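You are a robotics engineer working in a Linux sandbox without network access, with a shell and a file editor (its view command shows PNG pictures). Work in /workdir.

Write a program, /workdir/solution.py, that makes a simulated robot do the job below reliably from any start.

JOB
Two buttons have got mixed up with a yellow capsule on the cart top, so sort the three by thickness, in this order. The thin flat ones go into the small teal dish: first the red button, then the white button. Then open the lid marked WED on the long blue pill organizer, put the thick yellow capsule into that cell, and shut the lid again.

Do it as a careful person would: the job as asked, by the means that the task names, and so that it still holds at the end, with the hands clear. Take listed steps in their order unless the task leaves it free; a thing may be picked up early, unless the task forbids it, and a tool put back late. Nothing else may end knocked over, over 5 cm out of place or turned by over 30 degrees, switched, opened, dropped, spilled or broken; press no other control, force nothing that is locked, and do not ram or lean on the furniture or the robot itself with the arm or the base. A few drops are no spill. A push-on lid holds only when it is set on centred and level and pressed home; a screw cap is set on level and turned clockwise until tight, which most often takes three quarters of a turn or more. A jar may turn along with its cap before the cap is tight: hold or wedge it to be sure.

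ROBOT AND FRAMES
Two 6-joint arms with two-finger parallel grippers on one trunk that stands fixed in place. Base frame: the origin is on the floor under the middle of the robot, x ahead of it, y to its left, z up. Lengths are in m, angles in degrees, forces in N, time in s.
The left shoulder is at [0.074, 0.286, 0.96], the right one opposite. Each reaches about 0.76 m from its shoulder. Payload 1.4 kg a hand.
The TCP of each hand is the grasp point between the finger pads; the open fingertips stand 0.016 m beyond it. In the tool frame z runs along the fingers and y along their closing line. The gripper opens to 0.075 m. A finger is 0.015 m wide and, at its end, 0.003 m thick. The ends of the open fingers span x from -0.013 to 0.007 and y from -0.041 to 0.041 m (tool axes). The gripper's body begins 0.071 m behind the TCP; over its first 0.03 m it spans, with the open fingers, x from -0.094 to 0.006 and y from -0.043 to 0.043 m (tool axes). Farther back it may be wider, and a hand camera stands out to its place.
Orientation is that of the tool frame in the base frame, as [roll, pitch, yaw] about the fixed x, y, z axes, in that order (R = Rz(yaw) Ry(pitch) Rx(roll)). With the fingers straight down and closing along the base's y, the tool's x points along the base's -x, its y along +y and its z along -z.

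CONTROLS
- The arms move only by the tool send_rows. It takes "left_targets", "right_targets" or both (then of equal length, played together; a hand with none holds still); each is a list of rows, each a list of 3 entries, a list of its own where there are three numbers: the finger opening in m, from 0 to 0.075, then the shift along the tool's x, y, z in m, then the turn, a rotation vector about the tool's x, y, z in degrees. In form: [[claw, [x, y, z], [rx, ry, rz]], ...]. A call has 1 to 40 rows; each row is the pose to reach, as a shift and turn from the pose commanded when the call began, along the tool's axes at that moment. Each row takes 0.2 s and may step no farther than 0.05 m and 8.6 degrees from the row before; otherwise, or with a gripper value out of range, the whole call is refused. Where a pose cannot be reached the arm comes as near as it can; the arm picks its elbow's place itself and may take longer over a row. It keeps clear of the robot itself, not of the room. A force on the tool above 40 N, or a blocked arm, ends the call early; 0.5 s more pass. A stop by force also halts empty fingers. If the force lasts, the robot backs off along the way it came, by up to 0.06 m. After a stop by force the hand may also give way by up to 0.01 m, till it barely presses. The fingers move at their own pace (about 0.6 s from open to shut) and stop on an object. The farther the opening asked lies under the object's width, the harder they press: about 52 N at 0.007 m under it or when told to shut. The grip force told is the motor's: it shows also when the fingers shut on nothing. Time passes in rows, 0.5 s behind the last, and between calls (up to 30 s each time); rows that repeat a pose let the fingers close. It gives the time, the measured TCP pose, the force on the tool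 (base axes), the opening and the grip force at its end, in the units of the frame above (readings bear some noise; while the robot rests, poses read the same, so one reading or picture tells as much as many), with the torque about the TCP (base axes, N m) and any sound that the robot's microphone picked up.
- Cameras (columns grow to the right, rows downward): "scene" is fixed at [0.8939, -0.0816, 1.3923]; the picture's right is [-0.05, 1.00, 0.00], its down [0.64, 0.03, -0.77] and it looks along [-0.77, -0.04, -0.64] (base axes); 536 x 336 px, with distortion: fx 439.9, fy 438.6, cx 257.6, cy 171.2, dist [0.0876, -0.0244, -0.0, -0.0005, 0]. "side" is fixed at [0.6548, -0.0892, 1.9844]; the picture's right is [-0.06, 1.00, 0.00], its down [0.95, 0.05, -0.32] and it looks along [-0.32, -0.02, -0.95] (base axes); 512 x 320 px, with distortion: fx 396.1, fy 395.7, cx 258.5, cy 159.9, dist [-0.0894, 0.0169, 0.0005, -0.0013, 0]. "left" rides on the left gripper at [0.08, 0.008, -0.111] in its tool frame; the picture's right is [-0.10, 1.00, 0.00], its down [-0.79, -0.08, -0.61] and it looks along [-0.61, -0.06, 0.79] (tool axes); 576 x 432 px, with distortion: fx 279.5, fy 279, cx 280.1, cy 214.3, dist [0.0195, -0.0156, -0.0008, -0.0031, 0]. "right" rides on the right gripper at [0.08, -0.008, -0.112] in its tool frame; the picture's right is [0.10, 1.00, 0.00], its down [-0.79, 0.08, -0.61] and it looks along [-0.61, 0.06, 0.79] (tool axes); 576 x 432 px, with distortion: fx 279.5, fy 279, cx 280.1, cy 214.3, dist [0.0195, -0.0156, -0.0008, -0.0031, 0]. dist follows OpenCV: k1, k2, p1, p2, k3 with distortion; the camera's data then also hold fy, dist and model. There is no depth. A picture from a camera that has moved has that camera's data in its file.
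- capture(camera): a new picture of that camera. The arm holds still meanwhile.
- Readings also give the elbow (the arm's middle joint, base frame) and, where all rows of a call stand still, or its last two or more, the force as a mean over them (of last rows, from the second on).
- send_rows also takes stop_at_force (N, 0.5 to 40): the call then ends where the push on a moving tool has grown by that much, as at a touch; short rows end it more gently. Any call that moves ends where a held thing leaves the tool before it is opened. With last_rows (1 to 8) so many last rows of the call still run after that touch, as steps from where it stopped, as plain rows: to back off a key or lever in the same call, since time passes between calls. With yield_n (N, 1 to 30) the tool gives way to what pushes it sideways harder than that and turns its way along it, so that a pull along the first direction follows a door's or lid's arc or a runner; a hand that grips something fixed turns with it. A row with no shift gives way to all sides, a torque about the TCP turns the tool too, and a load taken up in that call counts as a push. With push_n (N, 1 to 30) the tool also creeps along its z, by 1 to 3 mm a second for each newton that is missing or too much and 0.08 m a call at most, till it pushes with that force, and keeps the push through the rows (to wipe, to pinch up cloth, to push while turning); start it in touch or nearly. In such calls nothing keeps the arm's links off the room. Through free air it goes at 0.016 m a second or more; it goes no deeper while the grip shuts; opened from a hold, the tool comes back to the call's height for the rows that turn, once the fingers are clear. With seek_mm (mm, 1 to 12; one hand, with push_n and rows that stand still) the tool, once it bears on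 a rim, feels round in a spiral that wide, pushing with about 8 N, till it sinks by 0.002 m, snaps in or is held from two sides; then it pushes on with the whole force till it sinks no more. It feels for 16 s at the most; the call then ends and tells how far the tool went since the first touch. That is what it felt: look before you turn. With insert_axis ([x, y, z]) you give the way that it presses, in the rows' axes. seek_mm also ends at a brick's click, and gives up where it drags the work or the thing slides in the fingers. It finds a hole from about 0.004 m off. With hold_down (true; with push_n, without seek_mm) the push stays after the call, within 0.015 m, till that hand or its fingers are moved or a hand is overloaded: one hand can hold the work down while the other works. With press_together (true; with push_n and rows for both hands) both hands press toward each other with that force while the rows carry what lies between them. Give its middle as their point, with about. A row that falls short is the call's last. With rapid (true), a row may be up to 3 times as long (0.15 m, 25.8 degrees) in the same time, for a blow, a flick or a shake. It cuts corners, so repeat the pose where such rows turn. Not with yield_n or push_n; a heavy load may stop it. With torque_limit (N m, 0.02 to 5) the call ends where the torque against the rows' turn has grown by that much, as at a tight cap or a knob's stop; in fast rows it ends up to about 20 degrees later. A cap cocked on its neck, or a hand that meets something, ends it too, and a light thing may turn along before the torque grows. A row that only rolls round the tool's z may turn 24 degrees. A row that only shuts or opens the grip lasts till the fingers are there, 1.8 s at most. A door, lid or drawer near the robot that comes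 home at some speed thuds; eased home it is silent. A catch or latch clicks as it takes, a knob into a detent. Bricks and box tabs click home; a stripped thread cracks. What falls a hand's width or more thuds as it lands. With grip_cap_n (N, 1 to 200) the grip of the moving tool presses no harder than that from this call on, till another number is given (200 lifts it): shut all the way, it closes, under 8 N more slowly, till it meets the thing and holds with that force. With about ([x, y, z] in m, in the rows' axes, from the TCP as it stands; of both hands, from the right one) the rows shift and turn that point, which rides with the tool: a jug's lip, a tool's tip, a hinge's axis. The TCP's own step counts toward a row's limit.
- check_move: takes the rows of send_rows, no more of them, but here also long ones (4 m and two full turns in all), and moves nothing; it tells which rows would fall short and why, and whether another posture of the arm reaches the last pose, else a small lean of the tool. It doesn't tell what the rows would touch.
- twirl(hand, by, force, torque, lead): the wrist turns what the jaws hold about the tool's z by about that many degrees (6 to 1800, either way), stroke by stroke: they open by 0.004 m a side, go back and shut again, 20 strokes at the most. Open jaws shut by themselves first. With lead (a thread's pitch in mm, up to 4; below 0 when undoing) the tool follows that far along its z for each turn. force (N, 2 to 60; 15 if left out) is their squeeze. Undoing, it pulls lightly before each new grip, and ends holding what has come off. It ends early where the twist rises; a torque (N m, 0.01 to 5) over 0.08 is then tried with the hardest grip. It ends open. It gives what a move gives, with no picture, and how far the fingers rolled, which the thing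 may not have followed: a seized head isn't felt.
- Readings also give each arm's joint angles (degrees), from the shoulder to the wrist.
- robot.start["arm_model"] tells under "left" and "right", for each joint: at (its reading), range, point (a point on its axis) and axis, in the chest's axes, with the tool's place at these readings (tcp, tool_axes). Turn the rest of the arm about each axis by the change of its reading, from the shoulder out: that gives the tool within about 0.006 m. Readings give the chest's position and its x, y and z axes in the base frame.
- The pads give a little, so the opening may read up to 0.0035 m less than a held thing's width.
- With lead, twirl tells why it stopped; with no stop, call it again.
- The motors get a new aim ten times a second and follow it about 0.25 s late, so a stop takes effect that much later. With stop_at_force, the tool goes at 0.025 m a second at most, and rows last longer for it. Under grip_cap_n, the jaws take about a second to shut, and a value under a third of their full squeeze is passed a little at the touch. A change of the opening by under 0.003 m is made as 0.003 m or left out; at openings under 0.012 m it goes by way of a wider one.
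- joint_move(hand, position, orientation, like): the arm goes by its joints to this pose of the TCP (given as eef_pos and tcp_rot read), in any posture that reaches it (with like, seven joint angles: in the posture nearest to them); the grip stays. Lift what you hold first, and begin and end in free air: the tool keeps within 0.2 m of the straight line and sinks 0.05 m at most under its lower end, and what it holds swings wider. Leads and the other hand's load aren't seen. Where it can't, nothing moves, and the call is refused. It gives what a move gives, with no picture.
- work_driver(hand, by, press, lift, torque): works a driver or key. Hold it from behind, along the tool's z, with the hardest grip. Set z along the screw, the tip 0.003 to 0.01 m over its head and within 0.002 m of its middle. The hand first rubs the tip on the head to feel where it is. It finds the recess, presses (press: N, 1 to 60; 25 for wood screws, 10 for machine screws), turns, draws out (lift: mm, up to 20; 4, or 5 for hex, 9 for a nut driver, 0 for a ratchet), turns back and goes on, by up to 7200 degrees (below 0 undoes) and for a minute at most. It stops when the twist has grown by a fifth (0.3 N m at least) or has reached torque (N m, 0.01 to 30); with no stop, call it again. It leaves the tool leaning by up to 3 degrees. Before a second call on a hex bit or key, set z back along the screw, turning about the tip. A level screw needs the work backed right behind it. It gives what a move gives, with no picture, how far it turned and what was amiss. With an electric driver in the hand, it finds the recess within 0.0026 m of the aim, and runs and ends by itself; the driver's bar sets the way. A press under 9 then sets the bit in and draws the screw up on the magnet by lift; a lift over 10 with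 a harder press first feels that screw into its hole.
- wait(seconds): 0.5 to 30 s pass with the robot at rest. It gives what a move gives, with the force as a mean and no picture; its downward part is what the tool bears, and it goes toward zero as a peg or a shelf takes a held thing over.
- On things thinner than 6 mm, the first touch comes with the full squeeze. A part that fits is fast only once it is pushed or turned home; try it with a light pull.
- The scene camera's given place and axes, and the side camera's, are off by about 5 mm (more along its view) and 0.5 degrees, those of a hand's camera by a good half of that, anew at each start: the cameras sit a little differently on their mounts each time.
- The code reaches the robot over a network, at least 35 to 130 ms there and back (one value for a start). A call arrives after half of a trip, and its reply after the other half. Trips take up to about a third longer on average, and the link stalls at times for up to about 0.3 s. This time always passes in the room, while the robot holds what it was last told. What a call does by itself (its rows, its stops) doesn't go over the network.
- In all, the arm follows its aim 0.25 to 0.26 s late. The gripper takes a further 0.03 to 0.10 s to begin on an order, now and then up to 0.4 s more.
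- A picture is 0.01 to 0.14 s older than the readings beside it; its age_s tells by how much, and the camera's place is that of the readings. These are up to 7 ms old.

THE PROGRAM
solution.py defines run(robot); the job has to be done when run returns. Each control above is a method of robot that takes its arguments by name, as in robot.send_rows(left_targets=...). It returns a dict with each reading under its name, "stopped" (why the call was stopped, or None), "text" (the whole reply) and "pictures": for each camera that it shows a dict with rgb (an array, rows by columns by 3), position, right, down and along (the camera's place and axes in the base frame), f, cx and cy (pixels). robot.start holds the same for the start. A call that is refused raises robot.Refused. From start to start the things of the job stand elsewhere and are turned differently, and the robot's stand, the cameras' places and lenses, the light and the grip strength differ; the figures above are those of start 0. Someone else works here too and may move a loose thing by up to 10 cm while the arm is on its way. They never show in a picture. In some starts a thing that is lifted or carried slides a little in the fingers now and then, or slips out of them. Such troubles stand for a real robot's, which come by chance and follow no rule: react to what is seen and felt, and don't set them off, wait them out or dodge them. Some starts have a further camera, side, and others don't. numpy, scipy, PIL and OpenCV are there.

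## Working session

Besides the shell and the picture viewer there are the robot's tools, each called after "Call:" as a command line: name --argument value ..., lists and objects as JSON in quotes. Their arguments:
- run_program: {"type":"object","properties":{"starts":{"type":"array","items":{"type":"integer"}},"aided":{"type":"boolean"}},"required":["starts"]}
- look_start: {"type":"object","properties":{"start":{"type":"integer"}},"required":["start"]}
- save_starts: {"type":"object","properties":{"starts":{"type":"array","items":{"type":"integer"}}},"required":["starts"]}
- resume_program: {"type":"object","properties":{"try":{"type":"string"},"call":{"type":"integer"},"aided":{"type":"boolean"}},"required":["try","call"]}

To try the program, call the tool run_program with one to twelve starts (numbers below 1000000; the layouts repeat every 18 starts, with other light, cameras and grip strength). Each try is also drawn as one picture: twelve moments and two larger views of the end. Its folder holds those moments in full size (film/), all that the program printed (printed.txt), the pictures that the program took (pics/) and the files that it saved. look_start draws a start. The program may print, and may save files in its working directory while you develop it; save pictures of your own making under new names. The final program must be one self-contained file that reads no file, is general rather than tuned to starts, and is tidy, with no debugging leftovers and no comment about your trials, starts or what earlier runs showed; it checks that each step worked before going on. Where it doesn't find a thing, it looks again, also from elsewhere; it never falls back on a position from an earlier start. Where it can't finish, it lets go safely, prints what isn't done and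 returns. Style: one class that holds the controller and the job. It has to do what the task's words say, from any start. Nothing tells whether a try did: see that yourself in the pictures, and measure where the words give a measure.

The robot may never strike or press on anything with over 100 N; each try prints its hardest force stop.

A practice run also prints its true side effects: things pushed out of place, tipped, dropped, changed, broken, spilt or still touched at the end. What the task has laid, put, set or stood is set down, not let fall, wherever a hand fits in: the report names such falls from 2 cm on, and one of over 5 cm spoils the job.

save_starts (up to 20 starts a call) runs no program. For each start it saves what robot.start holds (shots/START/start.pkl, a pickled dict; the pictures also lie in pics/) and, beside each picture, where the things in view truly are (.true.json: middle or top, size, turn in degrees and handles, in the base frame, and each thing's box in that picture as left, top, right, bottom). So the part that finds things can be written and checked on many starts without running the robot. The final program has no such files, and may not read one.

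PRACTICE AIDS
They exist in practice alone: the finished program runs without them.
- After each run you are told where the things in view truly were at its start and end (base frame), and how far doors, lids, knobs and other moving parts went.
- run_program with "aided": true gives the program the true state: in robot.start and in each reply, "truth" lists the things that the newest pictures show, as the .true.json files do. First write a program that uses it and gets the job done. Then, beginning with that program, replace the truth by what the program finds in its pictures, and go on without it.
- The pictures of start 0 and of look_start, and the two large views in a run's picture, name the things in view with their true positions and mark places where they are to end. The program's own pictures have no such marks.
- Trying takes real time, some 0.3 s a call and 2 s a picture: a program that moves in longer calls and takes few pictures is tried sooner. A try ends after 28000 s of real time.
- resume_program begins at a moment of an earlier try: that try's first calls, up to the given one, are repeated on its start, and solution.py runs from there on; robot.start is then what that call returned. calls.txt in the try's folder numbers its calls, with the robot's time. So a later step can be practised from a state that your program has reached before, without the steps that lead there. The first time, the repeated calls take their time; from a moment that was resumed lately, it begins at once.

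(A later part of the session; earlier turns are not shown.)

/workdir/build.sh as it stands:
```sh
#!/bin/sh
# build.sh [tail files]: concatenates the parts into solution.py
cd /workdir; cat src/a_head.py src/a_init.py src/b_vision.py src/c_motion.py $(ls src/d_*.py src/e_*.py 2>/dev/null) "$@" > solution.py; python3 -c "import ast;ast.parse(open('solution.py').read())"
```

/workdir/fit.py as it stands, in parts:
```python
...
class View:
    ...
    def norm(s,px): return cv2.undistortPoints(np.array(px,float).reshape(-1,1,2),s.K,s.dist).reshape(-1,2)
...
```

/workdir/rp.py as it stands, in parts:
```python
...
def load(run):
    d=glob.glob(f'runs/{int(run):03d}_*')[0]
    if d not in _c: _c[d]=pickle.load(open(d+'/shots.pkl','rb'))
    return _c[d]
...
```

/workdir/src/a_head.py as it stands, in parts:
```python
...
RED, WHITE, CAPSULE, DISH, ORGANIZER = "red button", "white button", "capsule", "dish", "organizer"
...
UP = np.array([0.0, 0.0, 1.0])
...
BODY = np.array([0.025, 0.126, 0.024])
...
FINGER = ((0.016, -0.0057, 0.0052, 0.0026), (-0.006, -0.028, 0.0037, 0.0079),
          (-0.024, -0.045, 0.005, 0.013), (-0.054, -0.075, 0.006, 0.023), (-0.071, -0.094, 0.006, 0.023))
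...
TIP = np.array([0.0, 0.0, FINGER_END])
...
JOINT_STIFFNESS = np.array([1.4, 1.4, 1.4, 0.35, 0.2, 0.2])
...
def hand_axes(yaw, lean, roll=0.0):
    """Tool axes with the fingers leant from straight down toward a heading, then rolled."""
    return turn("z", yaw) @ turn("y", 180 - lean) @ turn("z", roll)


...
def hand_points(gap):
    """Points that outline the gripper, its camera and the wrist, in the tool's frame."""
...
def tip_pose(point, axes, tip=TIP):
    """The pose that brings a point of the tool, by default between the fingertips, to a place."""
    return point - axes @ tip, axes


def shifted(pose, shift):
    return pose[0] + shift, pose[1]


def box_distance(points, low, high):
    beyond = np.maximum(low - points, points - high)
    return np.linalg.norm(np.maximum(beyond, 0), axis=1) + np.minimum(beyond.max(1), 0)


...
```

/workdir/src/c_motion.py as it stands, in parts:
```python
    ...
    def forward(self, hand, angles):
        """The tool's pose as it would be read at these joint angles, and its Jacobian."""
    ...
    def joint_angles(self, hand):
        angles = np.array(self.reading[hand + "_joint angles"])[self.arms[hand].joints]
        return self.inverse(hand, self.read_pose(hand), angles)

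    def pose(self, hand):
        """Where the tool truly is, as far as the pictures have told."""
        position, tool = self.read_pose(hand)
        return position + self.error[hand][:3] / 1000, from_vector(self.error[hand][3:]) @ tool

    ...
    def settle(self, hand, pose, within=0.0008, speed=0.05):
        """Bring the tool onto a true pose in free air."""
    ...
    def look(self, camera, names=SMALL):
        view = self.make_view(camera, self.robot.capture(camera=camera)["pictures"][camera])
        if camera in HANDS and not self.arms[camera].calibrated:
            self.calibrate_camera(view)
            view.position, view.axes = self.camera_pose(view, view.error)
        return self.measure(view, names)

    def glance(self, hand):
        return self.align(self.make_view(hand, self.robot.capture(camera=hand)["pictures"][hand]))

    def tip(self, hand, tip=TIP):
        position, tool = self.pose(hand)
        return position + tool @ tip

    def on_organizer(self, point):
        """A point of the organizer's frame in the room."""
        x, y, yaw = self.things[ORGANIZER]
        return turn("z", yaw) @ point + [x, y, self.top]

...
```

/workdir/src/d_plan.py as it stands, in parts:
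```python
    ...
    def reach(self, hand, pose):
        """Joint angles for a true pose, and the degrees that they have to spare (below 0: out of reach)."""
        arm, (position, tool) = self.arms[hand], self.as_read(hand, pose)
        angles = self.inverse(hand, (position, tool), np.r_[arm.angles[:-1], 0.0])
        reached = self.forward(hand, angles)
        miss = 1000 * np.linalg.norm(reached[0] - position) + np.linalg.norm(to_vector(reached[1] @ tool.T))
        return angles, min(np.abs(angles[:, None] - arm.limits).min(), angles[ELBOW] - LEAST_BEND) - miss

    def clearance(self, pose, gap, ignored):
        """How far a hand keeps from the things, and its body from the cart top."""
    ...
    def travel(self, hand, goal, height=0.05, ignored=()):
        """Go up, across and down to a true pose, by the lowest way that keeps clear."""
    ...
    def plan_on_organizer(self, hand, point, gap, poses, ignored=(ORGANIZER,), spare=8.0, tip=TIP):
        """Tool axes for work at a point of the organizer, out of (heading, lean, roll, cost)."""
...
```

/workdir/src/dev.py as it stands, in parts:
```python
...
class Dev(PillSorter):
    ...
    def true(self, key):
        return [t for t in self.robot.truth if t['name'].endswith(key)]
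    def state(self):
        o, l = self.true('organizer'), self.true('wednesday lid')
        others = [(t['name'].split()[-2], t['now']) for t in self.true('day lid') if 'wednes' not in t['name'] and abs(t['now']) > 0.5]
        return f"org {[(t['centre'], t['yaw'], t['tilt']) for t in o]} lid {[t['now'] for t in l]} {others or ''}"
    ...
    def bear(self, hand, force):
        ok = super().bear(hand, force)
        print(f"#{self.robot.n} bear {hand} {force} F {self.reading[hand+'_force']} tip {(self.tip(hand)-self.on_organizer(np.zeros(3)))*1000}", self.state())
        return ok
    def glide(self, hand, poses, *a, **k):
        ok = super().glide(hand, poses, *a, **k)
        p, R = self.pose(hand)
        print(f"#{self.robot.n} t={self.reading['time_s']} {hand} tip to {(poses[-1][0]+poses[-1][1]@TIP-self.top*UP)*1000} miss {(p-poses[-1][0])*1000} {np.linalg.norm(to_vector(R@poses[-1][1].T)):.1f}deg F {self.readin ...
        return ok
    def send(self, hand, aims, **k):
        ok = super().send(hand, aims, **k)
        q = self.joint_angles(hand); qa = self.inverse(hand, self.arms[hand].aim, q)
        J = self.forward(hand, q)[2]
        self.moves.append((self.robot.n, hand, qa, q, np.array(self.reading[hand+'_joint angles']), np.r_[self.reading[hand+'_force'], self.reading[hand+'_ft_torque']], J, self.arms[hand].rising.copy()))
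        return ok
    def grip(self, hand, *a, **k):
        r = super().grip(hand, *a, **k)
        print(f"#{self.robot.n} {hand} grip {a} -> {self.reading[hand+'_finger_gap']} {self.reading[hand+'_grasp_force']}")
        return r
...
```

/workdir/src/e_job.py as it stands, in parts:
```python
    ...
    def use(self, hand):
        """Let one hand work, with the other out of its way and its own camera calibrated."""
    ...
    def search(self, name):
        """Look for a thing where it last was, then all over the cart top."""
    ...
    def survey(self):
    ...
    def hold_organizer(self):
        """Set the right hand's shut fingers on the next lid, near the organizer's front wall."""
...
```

```bash
cd /workdir && cat t4.py | head -50; cat rp.py | head -40; python3 - <<'EOF'
import pickle
s=pickle.load(open('/workdir/shots/0/start.pkl','rb'))
print(s['arm_model']['left']['range'], s['arm_model']['right']['range'])
EOF
```

```text
__name__='x'
exec(open('tv.py').read().replace("open('src/b_vision.py').read()","open('src/b_vision.py').read()+open('src/c_motion.py').read()+open('src/d_plan.py').read()"))
def f(o): return 'NONE' if not o else f"h{o.choice[0] if hasattr(o,'choice') else getattr(o,'heading',0):.0f} l{o.choice[1] if hasattr(o,'choice') else getattr(o,'lean',0)} g{o.gap*1000:.0f} r{o.room*1000:.0f} s{o.left_over:.0f} m{o.merit:.0f}"
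for s in range(18):
    d=pickle.load(open(f'shots/{s}/start.pkl','rb')); T=truth(s)
    c=PillSorter(SimpleNamespace(start=d)); c.top=0.8
    g=lambda k:[np.r_[t['centre'][:2],t['yaw']] for t in T if t['name'].endswith(k)]
    c.things={ORGANIZER:g('organizer')[0]*[1,1,0],DISH:g('dish')[0],RED:g('button')[0],WHITE:g('button')[1],CAPSULE:g('capsule')[0]}
    c.free_to=g('bracket')[0][1]-0.094 if 0 else [t for t in T if 'bracket' in t['name']][0]['centre'][1]-0.094
    t0=time.time(); line=f'{s} y{c.things[ORGANIZER][1]}'
    for n in (RED,WHITE):
        o=c.plan_grasp('right',n); del c.things[n]; p=c.plan_drop(o); c.things[n]=p.pose[0]+p.pose[1]@TIP
        line+=f' | {f(o)} > r{p.room*1000:.0f} s{p.left_over:.0f} m{p.merit:.0f}'
    line+=' | cap '+f(c.plan_grasp('left',CAPSULE))+' / '+f(c.plan_grasp('right',CAPSULE))
    line+='\n     hold '+f(c.plan_on_organizer('right',[-0.018,-0.042,LID_TOP],0,[(h,l,0,.1*abs(h-85)+.3*abs(l-38)) for h in range(60,101,5) for l in (30,34,38,42)],spare=12))
    gap=0.05
    line+=' | hook '+f(c.plan_on_organizer('left',[-0.028,-0.004,0.02],gap,[(h,l,-90,.15*abs(h+5)+.4*abs(l-68)) for h in range(-30,11,5) for l in range(52,73,2)],spare=10,tip=TIP+[0,gap/2,0]))
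    line+=' | cell '+f(c.plan_on_organizer('left',[0,0,0.01],0.01,[(0,l,0,.3*abs(l-18)) for l in range(10,41,2)]))
    line+=' | close '+f(c.plan_on_organizer('left',[0.062,0,0.07],0.0,[(0,l,0,.3*abs(l-10)) for l in range(10,51,2)]))
    print(line,f'{time.time()-t0:.1f}s',flush=True)
# rp.py run:n ... replays looks offline with the current vision code -> view/a.png ; run:all prints all
import sys,glob,copy
src=''.join(open(f).read() for f in ['src/a_head.py','src/a_init.py','src/b_vision.py','src/c_motion.py']+sorted(glob.glob('src/[de]_*.py'))+['src/dev.py'])
exec(src)
from mont import mont
_c={}
def load(run):
    d=glob.glob(f'runs/{int(run):03d}_*')[0]
    if d not in _c: _c[d]=pickle.load(open(d+'/shots.pkl','rb'))
    return _c[d]
def restore(run,n):
    S,shots,M=load(run)
    n,cam,pic,before,truth,args=[s for s in shots if s[0]==int(n)][-1]
    c=PillSorter(SimpleNamespace(start=S)); c.__dict__.update(copy.deepcopy(before))
    return c,c.make_view(cam,pic),truth,args
def report(c,v,truth):
    line=f'{v.camera} err {c.error[v.camera]} {"A" if v.anchored else ""}'
    tr=lambda k:[t for t in truth if t['name'].endswith(k)]
    off=(c.things[ORGANIZER][:2]-tr('organizer')[0]['centre'][:2])*1000 if tr('organizer') else 0
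    for name in v.found:
        T=tr(KEY[name]); line+=' '+name[:3]
        if T:
            t=min(T,key=lambda t:np.hypot(*(c.things[name][:2]-t['centre'][:2])))
            line+=f"{(c.things[name][:2]-t['centre'][:2])*1000-off*(name!=ORGANIZER)}"
    return line
if __name__=='__main__':
    ims=[]
    for a in sys.argv[1:]:
        run,n=a.split(':')
        for k in ([s[0] for s in load(run)[1]] if n=='all' else n.split(',')):
            c,v,truth,args=restore(run,k)
            if args=='align': ok=c.align(v); v.found={}; print(run,k,'align',ok,v.error,getattr(v,'aligndebug',[0,0])[1])
            else: c.measure(v,*args); print(run,k,report(c,v,truth))
            if n!='all':
                for x in getattr(v,'debug',[]): print('    ',x[0],x[1]*[1000,1000,1],np.round(x[2:],2).tolist())
                ims.append(cv2.resize(overlay(c,v,title=f'{run}:{k}'),None,fx=.65,fy=.65,interpolation=cv2.INTER_AREA))
    if ims: cv2.imwrite('view/a.png',mont(ims,2))
[[-148.0, 173.0], [-88.0, 118.0], [0.0, 0.0], [2.0, 175.0], [-88.0, 88.0], [2.0, 178.0], [-118.0, 118.0]] [[-148.0, 173.0], [-88.0, 118.0], [0.0, 0.0], [2.0, 175.0], [-88.0, 88.0], [2.0, 178.0], [-118.0, 118.0]]
```

```bash
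cd /workdir
cat > exp/e7.py <<'EOF'
def job(c):
    c.survey()
    c.use('left')
    c.search(ORGANIZER)
    gap = 0.05
    finger = TIP + [0, gap / 2, 0]
    hook = c.plan_on_organizer("left", [-0.028, -0.006, 0.018], gap, [
        (heading, lean, -90, 0.15 * abs(heading + 5) + 0.4 * abs(lean - 68))
        for heading, lean in product(range(-30, 6, 5), range(54, 71, 2))], spare=10, tip=finger)
    def at(x, z, y=-0.006):
        return tip_pose(c.on_organizer([x, y, z]), hook.pose[1], finger)
    c.grip("left", gap, 200.0)
    c.travel("left", at(-0.1, 0.055, 0.015), 0.08)
    if not c.hold_organizer(): return
    c.look("left", ())
    c.settle("left", at(-0.05, 0.024), 0.003)
    c.glance("left")
    c.settle("left", at(-0.044, 0.018))
    c.glide("left", [at(-0.028, 0.0145)], 0.02, touching=True)
    c.bear('left', np.array([0.3, 0, 3.0]))
    c.bear('right', -19 * UP)
    arm = c.arms['right']
    J = c.forward('right', c.joint_angles('right'))[2]
    way = J[:3] @ (J[:3].T @ -UP / JOINT_STIFFNESS); way /= np.linalg.norm(way)
    for n in (30, 30):
        r = c.robot.send_rows(right_targets=[[0.0, [0, 0, 0], [0, 0, 0]]] * 20, push_n=n, hold_down=True, insert_axis=(arm.aim[1].T @ way).tolist())
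        c.reading.update(r)
        print('PUSH', n, r['stopped'], r['right_force'], (c.tip('right') - c.on_organizer(np.zeros(3))) * 1000, c.state(), r['text'][:300] if n else '')
        if r['stopped']: return
    for force in np.arange(6.0, 23.0, 1.0):
        if not c.bear("left", force * np.array([0.1, 0, 1])): break
        print('     hold', c.reading['right_force'])
        if c.tip("left", finger)[2] > c.top + BODY[2] + 0.008 + 0.0004 * force:
            print('   RELEASE at', force)
            break
EOF
./build.sh src/dev.py exp/e7.py
```

```text
(no output)
```

Call:
run_program --starts '[9,6]' --aided true

```text
start 9: the program ran to its end; ended at 103 s after 39 calls; force stops 0; side effects: pill box thursday is still touched; picture: runs/013_start9/film.png
truly, at the start (base frame, m): coat button middle [0.369, 0.093, 0.802], turned -37.0 degrees; pill dish middle [0.458, -0.117, 0.81], turned 81.0 degrees; coat button middle [0.364, -0.086, 0.802], turned -10.0 degrees; morning pill organizer wednesday lid middle [0.421, 0.12, 0.826], turned to -0.0 degrees (shut 0.0, open 110.0); fish oil capsule middle [0.359, 0.178, 0.805], turned -10.0 degrees; morning pill organizer wednesday cell top [0.426, 0.12, 0.804], turned -90.0 degrees; morning pill organizer monday lid middle [0.421, 0.191, 0.826], turned to -0.0 degrees (shut 0.0, open 110.0); morning pill organizer tuesday lid middle [0.421, 0.156, 0.826], turned to -0.0 degrees (shut 0.0, open 110.0); morning pill organizer sunday lid middle [0.421, 0.227, 0.826], turned to -0.0 degrees (shut 0.0, open 110.0); morning pill organizer saturday lid middle [0.421, 0.013, 0.826], turned to -0.0 degrees (shut 0.0, open 110.0); morning pill organizer thursday lid middle [0.421,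 0.084, 0.826], turned to -0.0 degrees (shut 0.0, open 110.0); morning pill organizer middle [0.426, 0.12, 0.812], turned -90.0 degrees; morning pill organizer friday lid middle [0.421, 0.048, 0.826], turned to -0.0 degrees (shut 0.0, open 110.0); microwave timer middle [0.383, 0.42, 0.93], turned to 0.0 degrees (shut 0.0, open 200.0); cart leaf bracket middle [0.339, 0.434, 0.733], turned to 0.0 degrees (shut 0.0, open 90.0); lid middle [0.706, -0.09, 1.01], turned 90.0 degrees
truly, at the end (base frame, m): coat button middle [0.369, 0.093, 0.802], turned -37.0 degrees; pill dish middle [0.458, -0.117, 0.81], turned 81.0 degrees; coat button middle [0.364, -0.086, 0.802], turned -10.0 degrees; morning pill organizer wednesday lid middle [0.424, 0.125, 0.826], turned to -0.0 degrees (shut 0.0, open 110.0); fish oil capsule middle [0.359, 0.178, 0.805], turned -10.0 degrees; morning pill organizer wednesday cell top [0.429, 0.125, 0.804], turned -90.0 degrees; morning pill organizer friday lid middle [0.424, 0.054, 0.826], turned to -0.0 degrees (shut 0.0, open 110.0); morning pill organizer thursday lid middle [0.424, 0.09, 0.826], turned to -0.0 degrees (shut 0.0, open 110.0); morning pill organizer saturday lid middle [0.424, 0.018, 0.826], turned to -0.0 degrees (shut 0.0, open 110.0); morning pill organizer middle [0.429, 0.126, 0.812], turned -90.0 degrees; morning pill organizer tuesday lid middle [0.424, 0.161, 0.826], turned to -0.0 degrees (shut 0.0, open 110.0); morning pill organizer monday lid middle [0.424, 0.197, 0.826], turned to -0.0 degrees (shut 0.0, open 110.0); morning pill organizer sunday lid middle [0.424, 0.233, 0.826], turned to -0.0 degrees (shut 0.0, open 110.0); microwave timer middle [0.383, 0.42, 0.93], turned to 0.0 degrees (shut 0.0,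 open 200.0); water bottle middle [0.706, -0.09, 0.906], turned 90.0 degrees; cart leaf bracket middle [0.339, 0.434, 0.733], turned to 0.0 degrees (shut 0.0, open 90.0)
truly, parts that move: morning pill organizer wednesday lid turns from 0 (shut) to 110 (open) degrees: -0 at the start, -0 to -0 on the way, -0 at the end; morning pill organizer monday lid turns from 0 (shut) to 110 (open) degrees: -0 at the start, -0 to -0 on the way, -0 at the end; morning pill organizer tuesday lid turns from 0 (shut) to 110 (open) degrees: -0 at the start, -0 to -0 on the way, -0 at the end; morning pill organizer sunday lid turns from 0 (shut) to 110 (open) degrees: -0 at the start, -0 to -0 on the way, -0 at the end; morning pill organizer saturday lid turns from 0 (shut) to 110 (open) degrees: -0 at the start, -0 to -0 on the way, -0 at the end; morning pill organizer thursday lid turns from 0 (shut) to 110 (open) degrees: -0 at the start, -0 to -0 on the way, -0 at the end; morning pill organizer friday lid turns from 0 (shut) to 110 (open) degrees: -0 at the start, -0 to -0 on the way, -0 at the end; microwave timer turns from 0 (shut) to 200 (open) degrees: 0 at the start, 0 to 0 on the way, 0 at the end
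-4.2] 0.2deg F [3.0, 2.3, -1.5] 
#24 t=73.6 right tip to [411.2  79.4  37.6] miss [4.5 3.1 7.7] 0.9deg F [-1.9, -0.5, -1.3] 
#25 t=75.2 right tip to [411.2  79.4  37.6] miss [-0.6 -0.1  1.3] 0.2deg F [3.4, 2.0, -0.8] 
#26 t=77.3 right tip to [411.2  79.4  25.6] miss [0.5 0.6 6.6] 0.5deg F [-2.4, -1.8, 2.9] 
#27 bear right [-0. -0. -8.] F [-3.0, -2.4, 8.6] tip [-17.2 -42.7  30.8] org [([0.426, 0.12, 0.812], -90.0, 0)] lid [-0.0] 
#28 bear right [ -0.  -0. -14.] F [0.2, -1.4, 15.5] tip [-16.9 -43.6  29.6] org [([0.426, 0.12, 0.812], -90.0, 0)] lid [-0.0] 
#29 look left err [  0.7   5.3 -11.6   1.7   0.4   0.3] A org[-1.7  0.2]
#30 t=86.1 left tip to [383.7 113.3  47.2] miss [1.1 0.9 2. ] 0.9deg F [-2.0, -0.5, 1.9] 
#31 glance left True err [  1.3   5.2 -13.3   1.5   0.2   0.1] (237, np.float64(0.16), array([ 0.6, -0.1, -1.7, -0.1, -0.2, -0.2]))
#32 t=87.8 left tip to [389.7 113.3  41.2] miss [ 1.9 -1.   2.5] 0.5deg F [-1.2, -0.2, 2.9] 
#33 t=89.3 left tip to [389.7 113.3  41.2] miss [-0.3  0.3 -1.3] 0.5deg F [-0.4, -0.5, 3.2] 
#34 t=90.9 left tip to [389.7 113.3  41.2] miss [-0.7  1.  -1.7] 0.5deg F [-0.3, -0.5, -0.1] 
#35 t=92.4 left tip to [389.7 113.3  41.2] miss [-0.5  1.3  0.3] 0.2deg F [0.2, 0.9, 0.7] 
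#36 t=94.8 left tip to [405.7 113.3  37.7] miss [-0.9 -0.3  1.2] 0.7deg F [-2.8, 0.0, 2.9] 
#37 bear left [0.3 0.  3. ] F [-0.2, 0.2, -5.0] tip [-17.9  -9.5  44.7] org [([0.426, 0.12, 0.812], -90.0, 0)] lid [0.0] 
#38 bear right [ -0.  -0. -19.] F [-3.7, -2.8, 20.3] tip [-12.2 -42.1  28.5] org [([0.426, 0.12, 0.812], -90.0, 0)] lid [0.0] 
   #39 | stopped in row 15 (right hand): the arm was blocked (hand on something outside); the commanded pose is now the measured one ['stops so far: 1', 'stopped in row 15 (right hand): the arm was blocked (hand on something outside); the commanded pose is now the measured one']
PUSH 30 stopped in row 15 (right hand): the arm was blocked (hand on something outside); the commanded pose is now the measured one [-1.1, -0.8, 1.7] [-11.9 -34.6  32.1] org [([0.429, 0.126, 0.812], -90.0, 0)] lid [-0.0]  time_s: 102.6
left_eef_pos: [0.3894, 0.1075, 0.8562]
left_tcp_rot: [-111.1, -2.4, -95.3]
left_force: [0.9, -1.1, -0.5]
left_mean force: [0.27, 0.48, -5.66]
left_ft_torque: [0.04, 0.03, -0.03]
left_finger_gap: 0.05
left_grasp_force: 0.0
left_joint angles: [36.3, 26.7, 0.0, 163.4, -76.0, 117.9, 104.4]
KEYS ['text', 'stopped', 'stops so far', 'truth', 'time_s', 'stopped in row 15 (right hand)', 'taken', 'pictures'] calls 39 cpu 6

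start 6: the program ran to its end; ended at 116 s after 41 calls; force stops 0; side effects: pill box thursday is still touched; picture: runs/013_start6/film.png
truly, at the start (base frame, m): coat button middle [0.419, 0.125, 0.802], turned 87.0 degrees; pill dish middle [0.422, -0.028, 0.81], turned -53.0 degrees; coat button middle [0.412, 0.085, 0.802], turned -154.0 degrees; morning pill organizer wednesday lid middle [0.465, 0.197, 0.826], turned to -0.0 degrees (shut 0.0, open 110.0); fish oil capsule middle [0.375, 0.273, 0.805], turned -150.0 degrees; morning pill organizer wednesday cell top [0.47, 0.197, 0.804], turned -90.0 degrees; microwave power dial middle [0.383, 0.42, 1.04], turned to 180.0 degrees (shut 0.0, open 180.0); microwave timer middle [0.383, 0.42, 0.93], turned to 0.0 degrees (shut 0.0, open 200.0); morning pill organizer monday lid middle [0.465, 0.268, 0.826], turned to -0.0 degrees (shut 0.0, open 110.0); morning pill organizer sunday lid middle [0.465, 0.304, 0.826], turned to -0.0 degrees (shut 0.0, open 110.0); morning pill organizer tuesday lid middle [0.465, 0.233, 0.826], turned to -0.0 degrees (shut 0.0, open 110.0); morning pill organizer thursday lid middle [0.465, 0.161, 0.826], turned to -0.0 degrees (shut 0.0, open 110.0); morning pill organizer middle [0.47, 0.197, 0.812], turned -90.0 degrees; morning pill organizer friday lid middle [0.465, 0.125, 0.826], turned to -0.0 degrees (shut 0.0, open 110.0); morning pill organizer saturday lid middle [0.465, 0.09, 0.826], turned to -0.0 degrees (shut 0.0, open 110.0); cart leaf bracket middle [0.339, 0.434, 0.733], turned to 0.0 degrees (shut 0.0, open 90.0)
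truly, at the end (base frame, m): coat button middle [0.419, 0.125, 0.802], turned 87.0 degrees; pill dish middle [0.422, -0.028, 0.81], turned -53.0 degrees; coat button middle [0.412, 0.085, 0.802], turned -154.0 degrees; morning pill organizer wednesday lid middle [0.477, 0.211, 0.826], turned to -0.0 degrees (shut 0.0, open 110.0); fish oil capsule middle [0.375, 0.273, 0.805], turned -150.0 degrees; morning pill organizer wednesday cell top [0.482, 0.211, 0.804], turned -90.0 degrees; morning pill organizer thursday lid middle [0.477, 0.176, 0.826], turned to -0.0 degrees (shut 0.0, open 110.0); morning pill organizer middle [0.482, 0.211, 0.812], turned -90.0 degrees; morning pill organizer friday lid middle [0.477, 0.14, 0.826], turned to -0.0 degrees (shut 0.0, open 110.0); morning pill organizer tuesday lid middle [0.477, 0.247, 0.826], turned to -0.0 degrees (shut 0.0, open 110.0); morning pill organizer saturday lid middle [0.477, 0.104, 0.826], turned to -0.0 degrees (shut 0.0, open 110.0); morning pill organizer monday lid middle [0.477, 0.283, 0.826], turned to -0.0 degrees (shut 0.0, open 110.0); morning pill organizer sunday lid middle [0.476, 0.318, 0.826], turned to -0.0 degrees (shut 0.0, open 110.0); microwave cord middle [0.75, 0.264, 0.812]; cart leaf bracket middle [0.339, 0.434, 0.733], turned to 0.0 degrees (shut 0.0, open 90.0); water bottle middle [0.75, -0.013, 0.906], turned 90.0 degrees
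truly, parts that move: morning pill organizer wednesday lid turns from 0 (shut) to 110 (open) degrees: -0 at the start, -0 to -0 on the way, -0 at the end; microwave power dial turns from 0 (shut) to 180 (open) degrees: 180 at the start, 180 to 180 on the way, 180 at the end; microwave timer turns from 0 (shut) to 200 (open) degrees: 0 at the start, 0 to 0 on the way, 0 at the end; morning pill organizer monday lid turns from 0 (shut) to 110 (open) degrees: -0 at the start, -0 to -0 on the way, -0 at the end; morning pill organizer sunday lid turns from 0 (shut) to 110 (open) degrees: -0 at the start, -0 to -0 on the way, -0 at the end; morning pill organizer tuesday lid turns from 0 (shut) to 110 (open) degrees: -0 at the start, -0 to -0 on the way, -0 at the end; morning pill organizer thursday lid turns from 0 (shut) to 110 (open) degrees: -0 at the start, -0 to -0 on the way, -0 at the end; morning pill organizer friday lid turns from 0 (shut) to 110 (open) degrees: -0 at the start, -0 to -0 on the way, -0 at the end
6), array([ 3.6, -0.2, -1.1, -0.5, -0.8, -0.6]))
#26 t=84.1 right tip to [449.4 157.1  37.6] miss [-0.5 -0.1  0.3] 0.4deg F [3.6, 2.6, -0.1] 
#27 t=86.3 right tip to [449.4 157.1  25.6] miss [2.  3.  6.5] 1.3deg F [2.3, 1.3, 3.4] 
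#28 bear right [-0. -0. -8.] F [0.2, -0.1, 10.8] tip [-15.9 -39.5  30.2] org [([0.471, 0.2, 0.812], -90.0, 0)] lid [-0.0] 
#29 bear right [ -0.  -0. -14.] F [-3.8, -4.4, 15.8] tip [-16.2 -40.5  28.8] org [([0.471, 0.2, 0.812], -90.0, 0)] lid [-0.0] 
#30 look left err [-8.2  2.6 -1.5 -2.4 -1.3  0.7]  org[-2.8 -0.9]
#31 t=96.2 left tip to [427.8 191.7  47.2] miss [ 4.4 -0.   3.1] 1.0deg F [-0.6, 1.1, 1.6] 
#32 t=97.8 left tip to [427.8 191.7  47.2] miss [-2.7  0.1 -2.3] 0.6deg F [0.8, -0.3, -3.3] 
#33 t=99.4 left tip to [427.8 191.7  47.2] miss [ 0.9 -2.1  4.8] 1.0deg F [-0.7, 0.6, -2.1] 
#34 t=100.9 left tip to [427.8 191.7  47.2] miss [-0.7 -1.1 -3.4] 0.6deg F [-1.9, -1.1, 2.7] 
#35 glance left True err [-7.4  2.6 -1.1 -2.3 -1.4  0.6] (197, np.float64(0.16), array([ 0.8, -0. ,  0.4,  0.1, -0.1, -0. ]))
#36 t=102.6 left tip to [433.8 191.9  41.2] miss [0.2 0.8 0.5] 0.2deg F [-0.8, -1.1, 2.2] 
#37 t=104.2 left tip to [433.8 191.9  41.2] miss [-0.   0.5 -0. ] 0.2deg F [-0.9, 1.1, 1.7] 
#38 t=106.6 left tip to [449.8 192.3  37.7] miss [-0.  -0.3  1.6] 0.6deg F [-1.5, -0.6, 1.5] 
#39 bear left [0.3 0.  3. ] F [-0.9, 0.8, -2.9] tip [-17.   -9.8  43.5] org [([0.472, 0.2, 0.812], -90.0, 0)] lid [0.0] 
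#40 bear right [ -0.  -0. -19.] F [-2.5, -4.1, 22.2] tip [-16.5 -40.4  27.2] org [([0.472, 0.2, 0.812], -90.0, 0)] lid [0.0] 
   #41 | stopped in row 20 (right hand): the arm was blocked (hand on something outside); the commanded pose is now the measured one ['stops so far: 1', 'stopped in row 20 (right hand): the arm was blocked (hand on something outside); the commanded pose is now the measured one']
PUSH 30 stopped in row 20 (right hand): the arm was blocked (hand on something outside); the commanded pose is now the measured one [-4.7, -3.7, 2.3] [41.8  9.4 38.7] org [([0.482, 0.211, 0.812], -90.0, 0)] lid [-0.0]  time_s: 116.3
left_eef_pos: [0.4446, 0.1881, 0.8473]
left_tcp_rot: [-111.9, 1.6, -90.6]
left_force: [-0.8, -0.3, 0.7]
left_mean force: [-1.03, 0.39, -3.4]
left_ft_torque: [0.04, 0.04, 0.01]
left_finger_gap: 0.05
left_grasp_force: 0.0
left_joint angles: [16.4, 29.3, 0.0, 159.2, -75.7, 105.2, 94.6]
le
KEYS ['truth', 'pictures', 'text', 'stopped', 'stops so far', 'stopped in row 20 (right hand)', 'time_s', 'taken'] calls 41 cpu 7
```

```bash
cd /workdir && python3 - <<'EOF'
import json,glob
T=json.load(open(glob.glob('shots/0/pics/*scene*.true.json')[0]))
T=T if isinstance(T,list) else T[list(T)[0]]
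for t in T:
    if 'wednes' in t['name'] or t['name'].endswith('organizer'): print(t)
for s in range(18):
    T=json.load(open(glob.glob(f'shots/{s}/pics/*scene*.true.json')[0]))
    g=lambda k:[t['centre'][:2] for t in T if t['name'].endswith(k)]
    o=g('organizer')[0]
    rel=lambda k:[(round((p[0]-o[0])*1000),round((p[1]-o[1])*1000)) for p in g(k)]
    print(s,o,'dish',rel('dish'),'cap',rel('capsule'),'btn',rel('button'))
EOF
ls runs/013_start9/pics | head -30
```

```text
000_left.json
000_left.png
000_right.json
000_right.png
000_scene.json
000_scene.png
000_side.json
000_side.png
004_right.json
004_right.png
008_right.json
008_right.png
013_left.json
013_left.png
018_left.json
018_left.png
020_left.json
020_left.png
030_right.json
030_right.png
040_left.json
040_left.png
043_left.json
043_left.pngTraceback (most recent call last):
  File "<stdin>", line 4, in <module>
TypeError: 'float' object is not iterable
```

```bash
cd /workdir && grep -n "def truth" -A8 tv.py; python3 - <<'EOF'
import json,glob
def tr(s):
    T={}
    for f in glob.glob(f'shots/{s}/pics/*.true.json'):
        d=json.load(open(f)); L=[v for v in d.values() if isinstance(v,list) and v and isinstance(v[0],dict)][0]
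        for t in L: T[t['name'],tuple(t['centre'])]=t
    return list(T.values())
for t in tr(0):
    if 'wednes' in t['name'] or t['name'].endswith('organizer'): print(t)
for s in range(18):
    T=tr(s)
    g=lambda k:[t['centre'][:2] for t in T if t['name'].endswith(k)]
    o=g('organizer')[0]
    rel=lambda k:[(round((p[0]-o[0])*1000),round((p[1]-o[1])*1000)) for p in g(k)]
    print(s,o,'dish',rel('dish'),'cap',rel('capsule'),'btn',rel('button'))
EOF
```

```text
4:def truth(s):
5-    T={}
6-    for f in glob.glob(f'shots/{s}/pics/*.true.json'):
7-        for t in json.load(open(f))['things']:
8-            if 'centre' in t: T[(t['name'],tuple(t['centre']))]=t
9-    return list(T.values())
10-KEY={RED:'button',WHITE:'button',CAPSULE:'capsule',DISH:'dish',ORGANIZER:'organizer'}
11-if __name__=='__main__':
12-  tips=[]Traceback (most recent call last):
  File "<stdin>", line 8, in <module>
  File "<stdin>", line 6, in tr
KeyError: 'centre'
```

```bash
cd /workdir && cat > tr.py <<'EOF'
import json,glob
def truth(s):
    T={}
    for f in glob.glob(f'shots/{s}/pics/*.true.json'):
        for t in json.load(open(f))['things']:
            if 'centre' in t: T[(t['name'],tuple(t['centre']))]=t
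    return list(T.values())
EOF
python3 - <<'EOF'
from tr import truth as tr
for t in tr(0):
    if 'wednes' in t['name'] or t['name'].endswith('organizer'): print(t)
for s in range(18):
    T=tr(s)
    g=lambda k:[t['centre'][:2] for t in T if t['name'].endswith(k)]
    o=g('organizer')[0]
    rel=lambda k:[(round((p[0]-o[0])*1000),round((p[1]-o[1])*1000)) for p in g(k)]
    print(s,o,'dish',rel('dish'),'cap',rel('capsule'),'btn',rel('button'))
EOF
```

```text
{'name': 'morning pill organizer wednesday lid', 'centre': [0.465, -0.027, 0.826], 'handles': [[0.438, -0.027, 0.826]], 'moves': 'turns', 'axis': [0.0, 1.0, 0.0], 'pivot': [0.496, -0.027, 0.826], 'now': -0.0, 'shut_open': [0.0, 110.0], 'box': [220, 226, 249, 258]}
{'name': 'morning pill organizer', 'centre': [0.47, -0.027, 0.812], 'size': [0.252, 0.052, 0.024], 'yaw': -90.0, 'tilt': 0, 'foot_top_z': [0.8, 0.824], 'box': [150, 215, 320, 257]}
0 [0.47, -0.027] dish [(0, -190)] cap [(-90, 66)] btn [(-114, -92), (-91, -180)]
1 [0.47, 0.106] dish [(78, -217)] cap [(-85, 3)] btn [(-77, -71), (-114, -219)]
2 [0.47, 0.059] dish [(60, -233)] cap [(-58, -21)] btn [(-112, -51), (-74, -85)]
3 [0.5, 0.02] dish [(16, -215)] cap [(-63, -11)] btn [(-104, -73), (-110, -129)]
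4 [0.47, 0.117] dish [(50, -209)] cap [(-79, -31)] btn [(-88, -80), (-99, -225)]
5 [0.47, 0.1] dish [(-28, -282)] cap [(-106, 33)] btn [(-83, -27), (-100, -128)]
6 [0.47, 0.197] dish [(-48, -225)] cap [(-95, 76)] btn [(-51, -72), (-58, -112)]
7 [0.498, 0.07] dish [(8, -234)] cap [(-112, 110)] btn [(-122, -61), (-105, -143)]
8 [0.47, 0.113] dish [(105, -251)] cap [(-81, 111)] btn [(-77, -9), (-85, -55)]
9 [0.426, 0.12] dish [(32, -237)] cap [(-67, 58)] btn [(-57, -27), (-62, -206)]
10 [0.44, 0.07] dish [(7, -218)] cap [(-56, 95)] btn [(52, -68), (-73, -108)]
11 [0.447, 0.07] dish [(-42, -230)] cap [(-93, 64)] btn [(-57, 34), (-60, -123)]
12 [0.478, 0.07] dish [(52, -213)] cap [(-69, 75)] btn [(-56, -7), (-72, -113)]
13 [0.502, 0.12] dish [(-7, -229)] cap [(-105, -15)] btn [(-77, -77), (-135, -205)]
14 [0.47, -0.023] dish [(0, -190)] cap [(-90, -21)] btn [(-100, -74), (-88, -163)]
15 [0.52, 0.103] dish [(-17, -234)] cap [(-64, -22)] btn [(-104, -64), (-107, -211)]
16 [0.52, 0.075] dish [(13, -290)] cap [(-104, 48)] btn [(-62, -35), (-86, -205)]
17 [0.449, 0.02] dish [(119, -237)] cap [(-55, 77)] btn [(-59, -16), (-77, -85)]
```

```bash
cd /workdir && cat > sc.py <<'EOF'
exec(open('src/a_head.py').read())
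sec=np.array(FINGER)[::-1]
P=[]
for z in np.arange(0.016,-0.045,-0.0008):
    far,near=(np.interp(z,sec[:,0],sec[:,k]) for k in (1,2))
    P+= [(x,0,z) for x in np.linspace(far,near,int((near-far)/0.0008)+2)]
FACE=(np.array(P)-TIP)*1000
XF,XW,ZU,ZT=-35.8,-25,24.2,26.2
def scissor(R,x,y):
    """upper tip centre at x,y; neighbour = whichever is lower. returns lift, final gap, start gap, wall room, L"""
    n=R[:,1]*np.sign(R[2,1])
    U=FACE@R.T+[x,y,0]
    over=U[:,0]>XF; wed=np.abs(U[:,1])<17
    nb=over&(np.abs(U[:,1])>18.7)
    if not nb.any(): return -9,0,0,0,0,0
    k=np.argmin(np.where(nb,U[:,2],1e9)); dz=ZT-U[k,2]; U[:,2]+=dz
    m=over&wed
    cap=((U[m,2]-ZT)*61.3/(25.5-U[m,0])).min() if m.any() else 99
    best=(-9,0,0); g0=0
    for g in np.arange(28,-0.1,-0.5):
        D=U-n*g; under=D[:,0]>XF; w=np.abs(D[:,1])<17; o=under&(np.abs(D[:,1])>18.7)
        if not under.any() or D[under,2].max()<ZU-3: g0=g; continue
        if o.any() and D[o,2].max()>ZU: break
        if (under&w).any():
            j=np.argmax(np.where(under&w,D[:,2],-1e9)); lift=D[j,2]-ZU
            best=(min(lift,cap),g,abs(D[j,1]-U[k,1]),XW-D[:,0].max())
            if lift>cap: break
    if len(best)<4: return -9,0,0,0,0,0
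    return best[0],best[1],g0,best[3],best[2],dz
def room(R,x,y,g,dz):
    n=R[:,1]*np.sign(R[2,1]); tip=np.array([x,y,dz])-n*g/2
    H=(hand_points(round(g)/1000)-TIP)*1000@R.T+tip
    fing=hand_points(round(g)/1000)[:,2]>-0.03
    body=H[~fing]
    return H[fing,2].min(), body[:,2].min(), box_distance(body,[XF,-126,-99],[26,126,ZT]).min()
if __name__=='__main__':
  from multiprocessing import Pool
  def one(a):
    h,lean,roll=a; R=hand_axes(h,lean,roll); best=None
    if room(R,-30,0,12,27)[1]<4: return None
    deep=(FACE@R.T)[:,0].max()
    for x in (-24-deep,-26-deep):
      for y in list(range(-44,-13,3))+list(range(14,45,3)):
        r=scissor(R,x,y)
        if r[0]<3 or r[3]<1: continue
        worst=min(scissor(R,x+dx,y+dy)[0] for dx,dy in ((2,2),(2,-2),(-2,2),(-2,-2)))
        if not best or worst>best[0]: best=(worst,x,y,r,room(R,x,y,r[2],r[5]))
    return best and (a,best)
  A=[(h,l,r) for h in range(-80,81,20) for l in (52,60,68) for r in range(-135,-44,15)]
  with Pool() as p: res=[r for r in p.map(one,A) if r]
  for a,b in sorted(res,key=lambda r:-r[1][0])[:32]:
    print(a,'worst %.1f at %.0f %.0f'%b[:3],'lift %.1f g %.1f g0 %.1f wall %.1f L %.0f'%b[3][:5],'room fing %.0f body %.0f org %.0f'%b[4])
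EOF
nproc; time python3 sc.py
```

```text
2
(-20, 52, -60) worst 17.3 at -27 -35 lift 22.5 g 21.0 g0 0.0 wall 5.9 L 51 room fing 24 body 38 org 37
(-20, 60, -60) worst 15.0 at -27 -35 lift 19.9 g 16.0 g0 0.0 wall 2.8 L 46 room fing 24 body 19 org 35
(0, 52, -45) worst 13.5 at -26 -26 lift 17.2 g 14.5 g0 25.0 wall 5.3 L 29 room fing 11 body 18 org 44
(80, 52, -75) worst 10.8 at -29 32 lift 13.4 g 17.0 g0 22.5 wall 5.1 L 40 room fing 7 body 28 org 9
(80, 60, -75) worst 8.9 at -29 35 lift 11.7 g 14.5 g0 20.5 wall 3.9 L 45 room fing 7 body 18 org 5
(-20, 52, -75) worst 7.2 at -27 -32 lift 11.7 g 13.0 g0 20.0 wall 5.1 L 40 room fing 9 body 29 org 24
(-20, 60, -75) worst 6.8 at -27 -29 lift 8.4 g 12.5 g0 20.0 wall 3.6 L 38 room fing 7 body 18 org 21
(60, 52, -105) worst 6.6 at -31 26 lift 9.3 g 8.5 g0 23.5 wall 1.6 L 22 room fing 6 body 16 org 13
(20, 52, -45) worst 6.4 at -25 -23 lift 8.9 g 12.0 g0 18.5 wall 6.8 L 19 room fing 15 body 20 org 41
(40, 52, -120) worst 6.3 at -30 23 lift 9.6 g 6.5 g0 23.5 wall 1.6 L 16 room fing 8 body 4 org 25
(-20, 68, -75) worst 6.0 at -26 -29 lift 7.4 g 10.5 g0 19.0 wall 1.6 L 37 room fing 7 body 4 org 20
(0, 60, -60) worst 6.0 at -25 -26 lift 9.0 g 11.0 g0 19.5 wall 3.8 L 25 room fing 9 body 12 org 42
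(0, 52, -60) worst 5.8 at -26 -26 lift 9.8 g 11.5 g0 19.0 wall 5.1 L 25 room fing 11 body 31 org 43
(80, 68, -75) worst 5.2 at -29 38 lift 9.8 g 12.0 g0 19.0 wall 2.8 L 50 room fing 7 body 4 org -9
(-40, 52, -105) worst 5.1 at -27 -41 lift 7.1 g 12.5 g0 16.5 wall 6.8 L 50 room fing 12 body 19 org 9
(60, 60, -105) worst 5.0 at -31 26 lift 7.2 g 7.5 g0 19.5 wall 1.1 L 22 room fing 7 body 1 org 12
(80, 52, -60) worst 4.8 at -28 26 lift 7.4 g 12.5 g0 17.0 wall 6.3 L 24 room fing 13 body 32 org 6
(60, 52, -90) worst 4.7 at -29 26 lift 7.2 g 8.5 g0 17.5 wall 1.6 L 17 room fing 10 body 30 org 19
(20, 52, -120) worst 4.5 at -27 23 lift 7.1 g 8.5 g0 19.5 wall 1.8 L 16 room fing 11 body 6 org 38
(80, 60, -60) worst 3.9 at -28 26 lift 5.6 g 12.0 g0 16.0 wall 5.8 L 26 room fing 12 body 13 org -2
(40, 52, -105) worst 3.7 at -28 23 lift 6.9 g 7.5 g0 17.5 wall 1.2 L 18 room fing 11 body 19 org 29
(0, 52, -120) worst 3.2 at -26 20 lift 4.5 g 9.5 g0 16.5 wall 4.1 L 14 room fing 13 body 7 org 43
(40, 60, -105) worst 3.1 at -30 23 lift 5.2 g 6.0 g0 14.5 wall 2.2 L 16 room fing 12 body 4 org 30
(-20, 52, -90) worst 2.7 at -26 -29 lift 4.1 g 9.5 g0 14.0 wall 4.5 L 32 room fing 13 body 33 org 26
(60, 60, -90) worst 2.7 at -29 29 lift 4.7 g 8.0 g0 15.5 wall 1.0 L 17 room fing 10 body 21 org 18
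(20, 60, -60) worst 2.6 at -26 -20 lift 3.7 g 9.0 g0 14.0 wall 6.2 L 15 room fing 14 body 14 org 40
(0, 60, -75) worst 2.5 at -25 -23 lift 3.7 g 9.0 g0 14.5 wall 3.3 L 22 room fing 12 body 20 org 41
(0, 68, -75) worst 2.4 at -25 -23 lift 3.8 g 8.0 g0 14.5 wall 1.9 L 23 room fing 11 body 6 org 40
(20, 52, -60) worst 2.4 at -24 -20 lift 4.2 g 11.0 g0 16.0 wall 6.4 L 17 room fing 14 body 32 org 40
(0, 52, -75) worst 2.3 at -25 -23 lift 3.5 g 10.0 g0 15.0 wall 4.9 L 22 room fing 13 body 33 org 42
(60, 52, -75) worst 2.2 at -28 26 lift 4.7 g 9.0 g0 14.5 wall 3.7 L 13 room fing 13 body 34 org 23
(-40, 60, -105) worst 2.1 at -29 -41 lift 3.8 g 9.0 g0 13.0 wall 5.8 L 47 room fing 13 body 4 org 6
real	0m3.014s
user	0m5.136s
sys	0m0.099s
```

```bash
cd /workdir && cat > sc2.py <<'EOF'
exec(open('sc.py').read().split("if __name__")[0])
for h,lean,roll in [(0,56,-52),(-5,60,-60),(0,62,-60),(-10,62,-62),(-10,65,-66),(-10,66,-70),(-15,66,-70),(-20,68,-75),(0,64,-65)]:
    R=hand_axes(h,lean,roll); n=R[:,1]*np.sign(R[2,1]); e=R@[-.707,0,-.707]
    best=None
    for x in np.arange(-30,-15,1.):
        for y in np.arange(-40,-18,1.):
            r=scissor(R,x,y)
            if r[0]<3 or r[3]<1 or not 0<r[2]<26: continue
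            rm=room(R,x,y,r[2],r[5])
            if rm[0]<3: continue
            worst=min(scissor(R,x+dx,y+dy)[0] for dx,dy in ((2,2),(2,-2),(-2,2),(-2,-2)))
            if not best or worst>best[0]: best=(worst,x,y,r,rm)
    b=best
    print((h,lean,roll),'n',n.round(2),'slope %.0f'%np.degrees(np.arctan2(e[2],-e[0])),'worst %.1f at %.0f %.0f'%b[:3],'lift %.1f g %.1f g0 %.1f wall %.1f L %.0f z %.1f'%b[3],'room fing %.0f body %.0f org %.0f'%b[4])
EOF
python3 sc2.py
```

```text
(0, 56, -52) n [ 0.44 -0.62  0.65] slope 66 worst 11.7 at -24 -27 lift 16.0 g 13.5 g0 25.5 wall 3.0 L 30 z 28.9 room fing 8 body 12 org 42
(-5, 60, -60) n [ 0.39 -0.54  0.75] slope 60 worst 9.7 at -23 -27 lift 12.7 g 13.5 g0 25.0 wall 1.4 L 33 z 28.5 room fing 5 body 10 org 35
(0, 62, -60) n [ 0.41 -0.5   0.76] slope 55 worst 7.7 at -23 -25 lift 10.5 g 11.5 g0 22.5 wall 1.3 L 28 z 28.5 room fing 7 body 6 org 40
(-10, 62, -62) n [ 0.33 -0.53  0.78] slope 61 worst 10.3 at -24 -28 lift 12.4 g 13.5 g0 25.0 wall 1.3 L 35 z 28.4 room fing 5 body 7 org 30
(-10, 65, -66) n [ 0.31 -0.47  0.83] slope 54 worst 7.5 at -25 -27 lift 9.7 g 10.5 g0 21.0 wall 1.4 L 32 z 28.1 room fing 7 body 6 org 30
(-10, 66, -70) n [ 0.32 -0.4   0.86] slope 50 worst 5.7 at -25 -26 lift 7.5 g 10.0 g0 19.0 wall 1.5 L 30 z 27.8 room fing 8 body 8 org 30
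(-15, 66, -70) n [ 0.28 -0.43  0.86] slope 55 worst 7.4 at -25 -28 lift 8.9 g 11.5 g0 21.5 wall 1.1 L 36 z 27.8 room fing 5 body 7 org 24
(-20, 68, -75) n [ 0.25 -0.37  0.9 ] slope 54 worst 6.2 at -26 -29 lift 7.5 g 11.0 g0 20.0 wall 1.4 L 39 z 27.4 room fing 6 body 3 org 20
(0, 64, -65) n [ 0.4  -0.42  0.81] slope 49 worst 5.7 at -23 -25 lift 7.7 g 11.0 g0 19.5 wall 1.3 L 26 z 28.2 room fing 8 body 8 org 39
```

```bash
cd /workdir && cat > exp/e8.py <<'EOF'
def scissor(c, cy, h, lean, roll, x0, y0, z0, gap):
    upper = TIP - [0, gap / 2, 0]
    axes = hand_axes(c.things[ORGANIZER][2] + h, lean, roll)
    def at(x, z, y=y0):
        return tip_pose(c.on_organizer([x, cy + y, z]), axes, upper)
    print('SPARE', c.reach('left', at(x0, z0)), c.clearance(at(x0, z0), gap, [ORGANIZER]))
    c.grip("left", gap, 200.0)
    c.travel("left", at(-0.09, 0.07, 0.0), 0.07)
    c.look("left", ())
    c.settle("left", at(-0.052, z0 + 0.012), 0.003)
    c.glance("left")
    c.settle("left", at(-0.04, z0 + 0.004))
    c.glance("left")
    c.glide("left", [at(x0, z0 + 0.002)], 0.02, touching=True)
    c.glance("left")
    show = lambda s: print(s, 'upper', (c.tip('left', TIP - [0, c.reading['left_finger_gap'] / 2, 0]) - c.on_organizer(np.zeros(3))) * 1000, c.reading['left_finger_gap'], c.reading['left_grasp_force'], c.reading['left_force'], c.state())
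    show('IN')
    c.bear('left', -7 * UP); show('BEAR')
    c.robot.capture(camera='left'); c.robot.capture(camera='scene')
    arm = c.arms['left']
    for g in np.arange(gap - 0.0035, 0.0, -0.0035):
        arm.aim = shifted(arm.aim, -arm.aim[1][:, 1] * (arm.gap - g) / 2)
        arm.gap = g
        c.send('left', [arm.aim] * 3); show(f'GAP {g*1000:.1f}')
        c.robot.capture(camera='left')
        if c.reading['left_grasp_force'] > 40: break
    c.robot.capture(camera='scene')
    c.bear('left', -2 * UP)
    arm.aim = shifted(arm.aim, -arm.aim[1][:, 1] * (arm.gap - gap) / 2)
    arm.gap = gap
    c.send('left', [arm.aim] * 3); show('OPEN')
    c.glide('left', [at(x0 - 0.004, z0 + 0.003), at(-0.06, z0 + 0.005)], 0.03, touching=True); show('OUT')
    c.look('left', ())
def job(c):
    c.survey()
    c.use('left')
    c.search(ORGANIZER)
    scissor(c, 0.0, -5, 60, -60, -0.024, -0.027, 0.0285, 0.025)
EOF
./build.sh src/dev.py exp/e8.py
```

```text
(no output)
```

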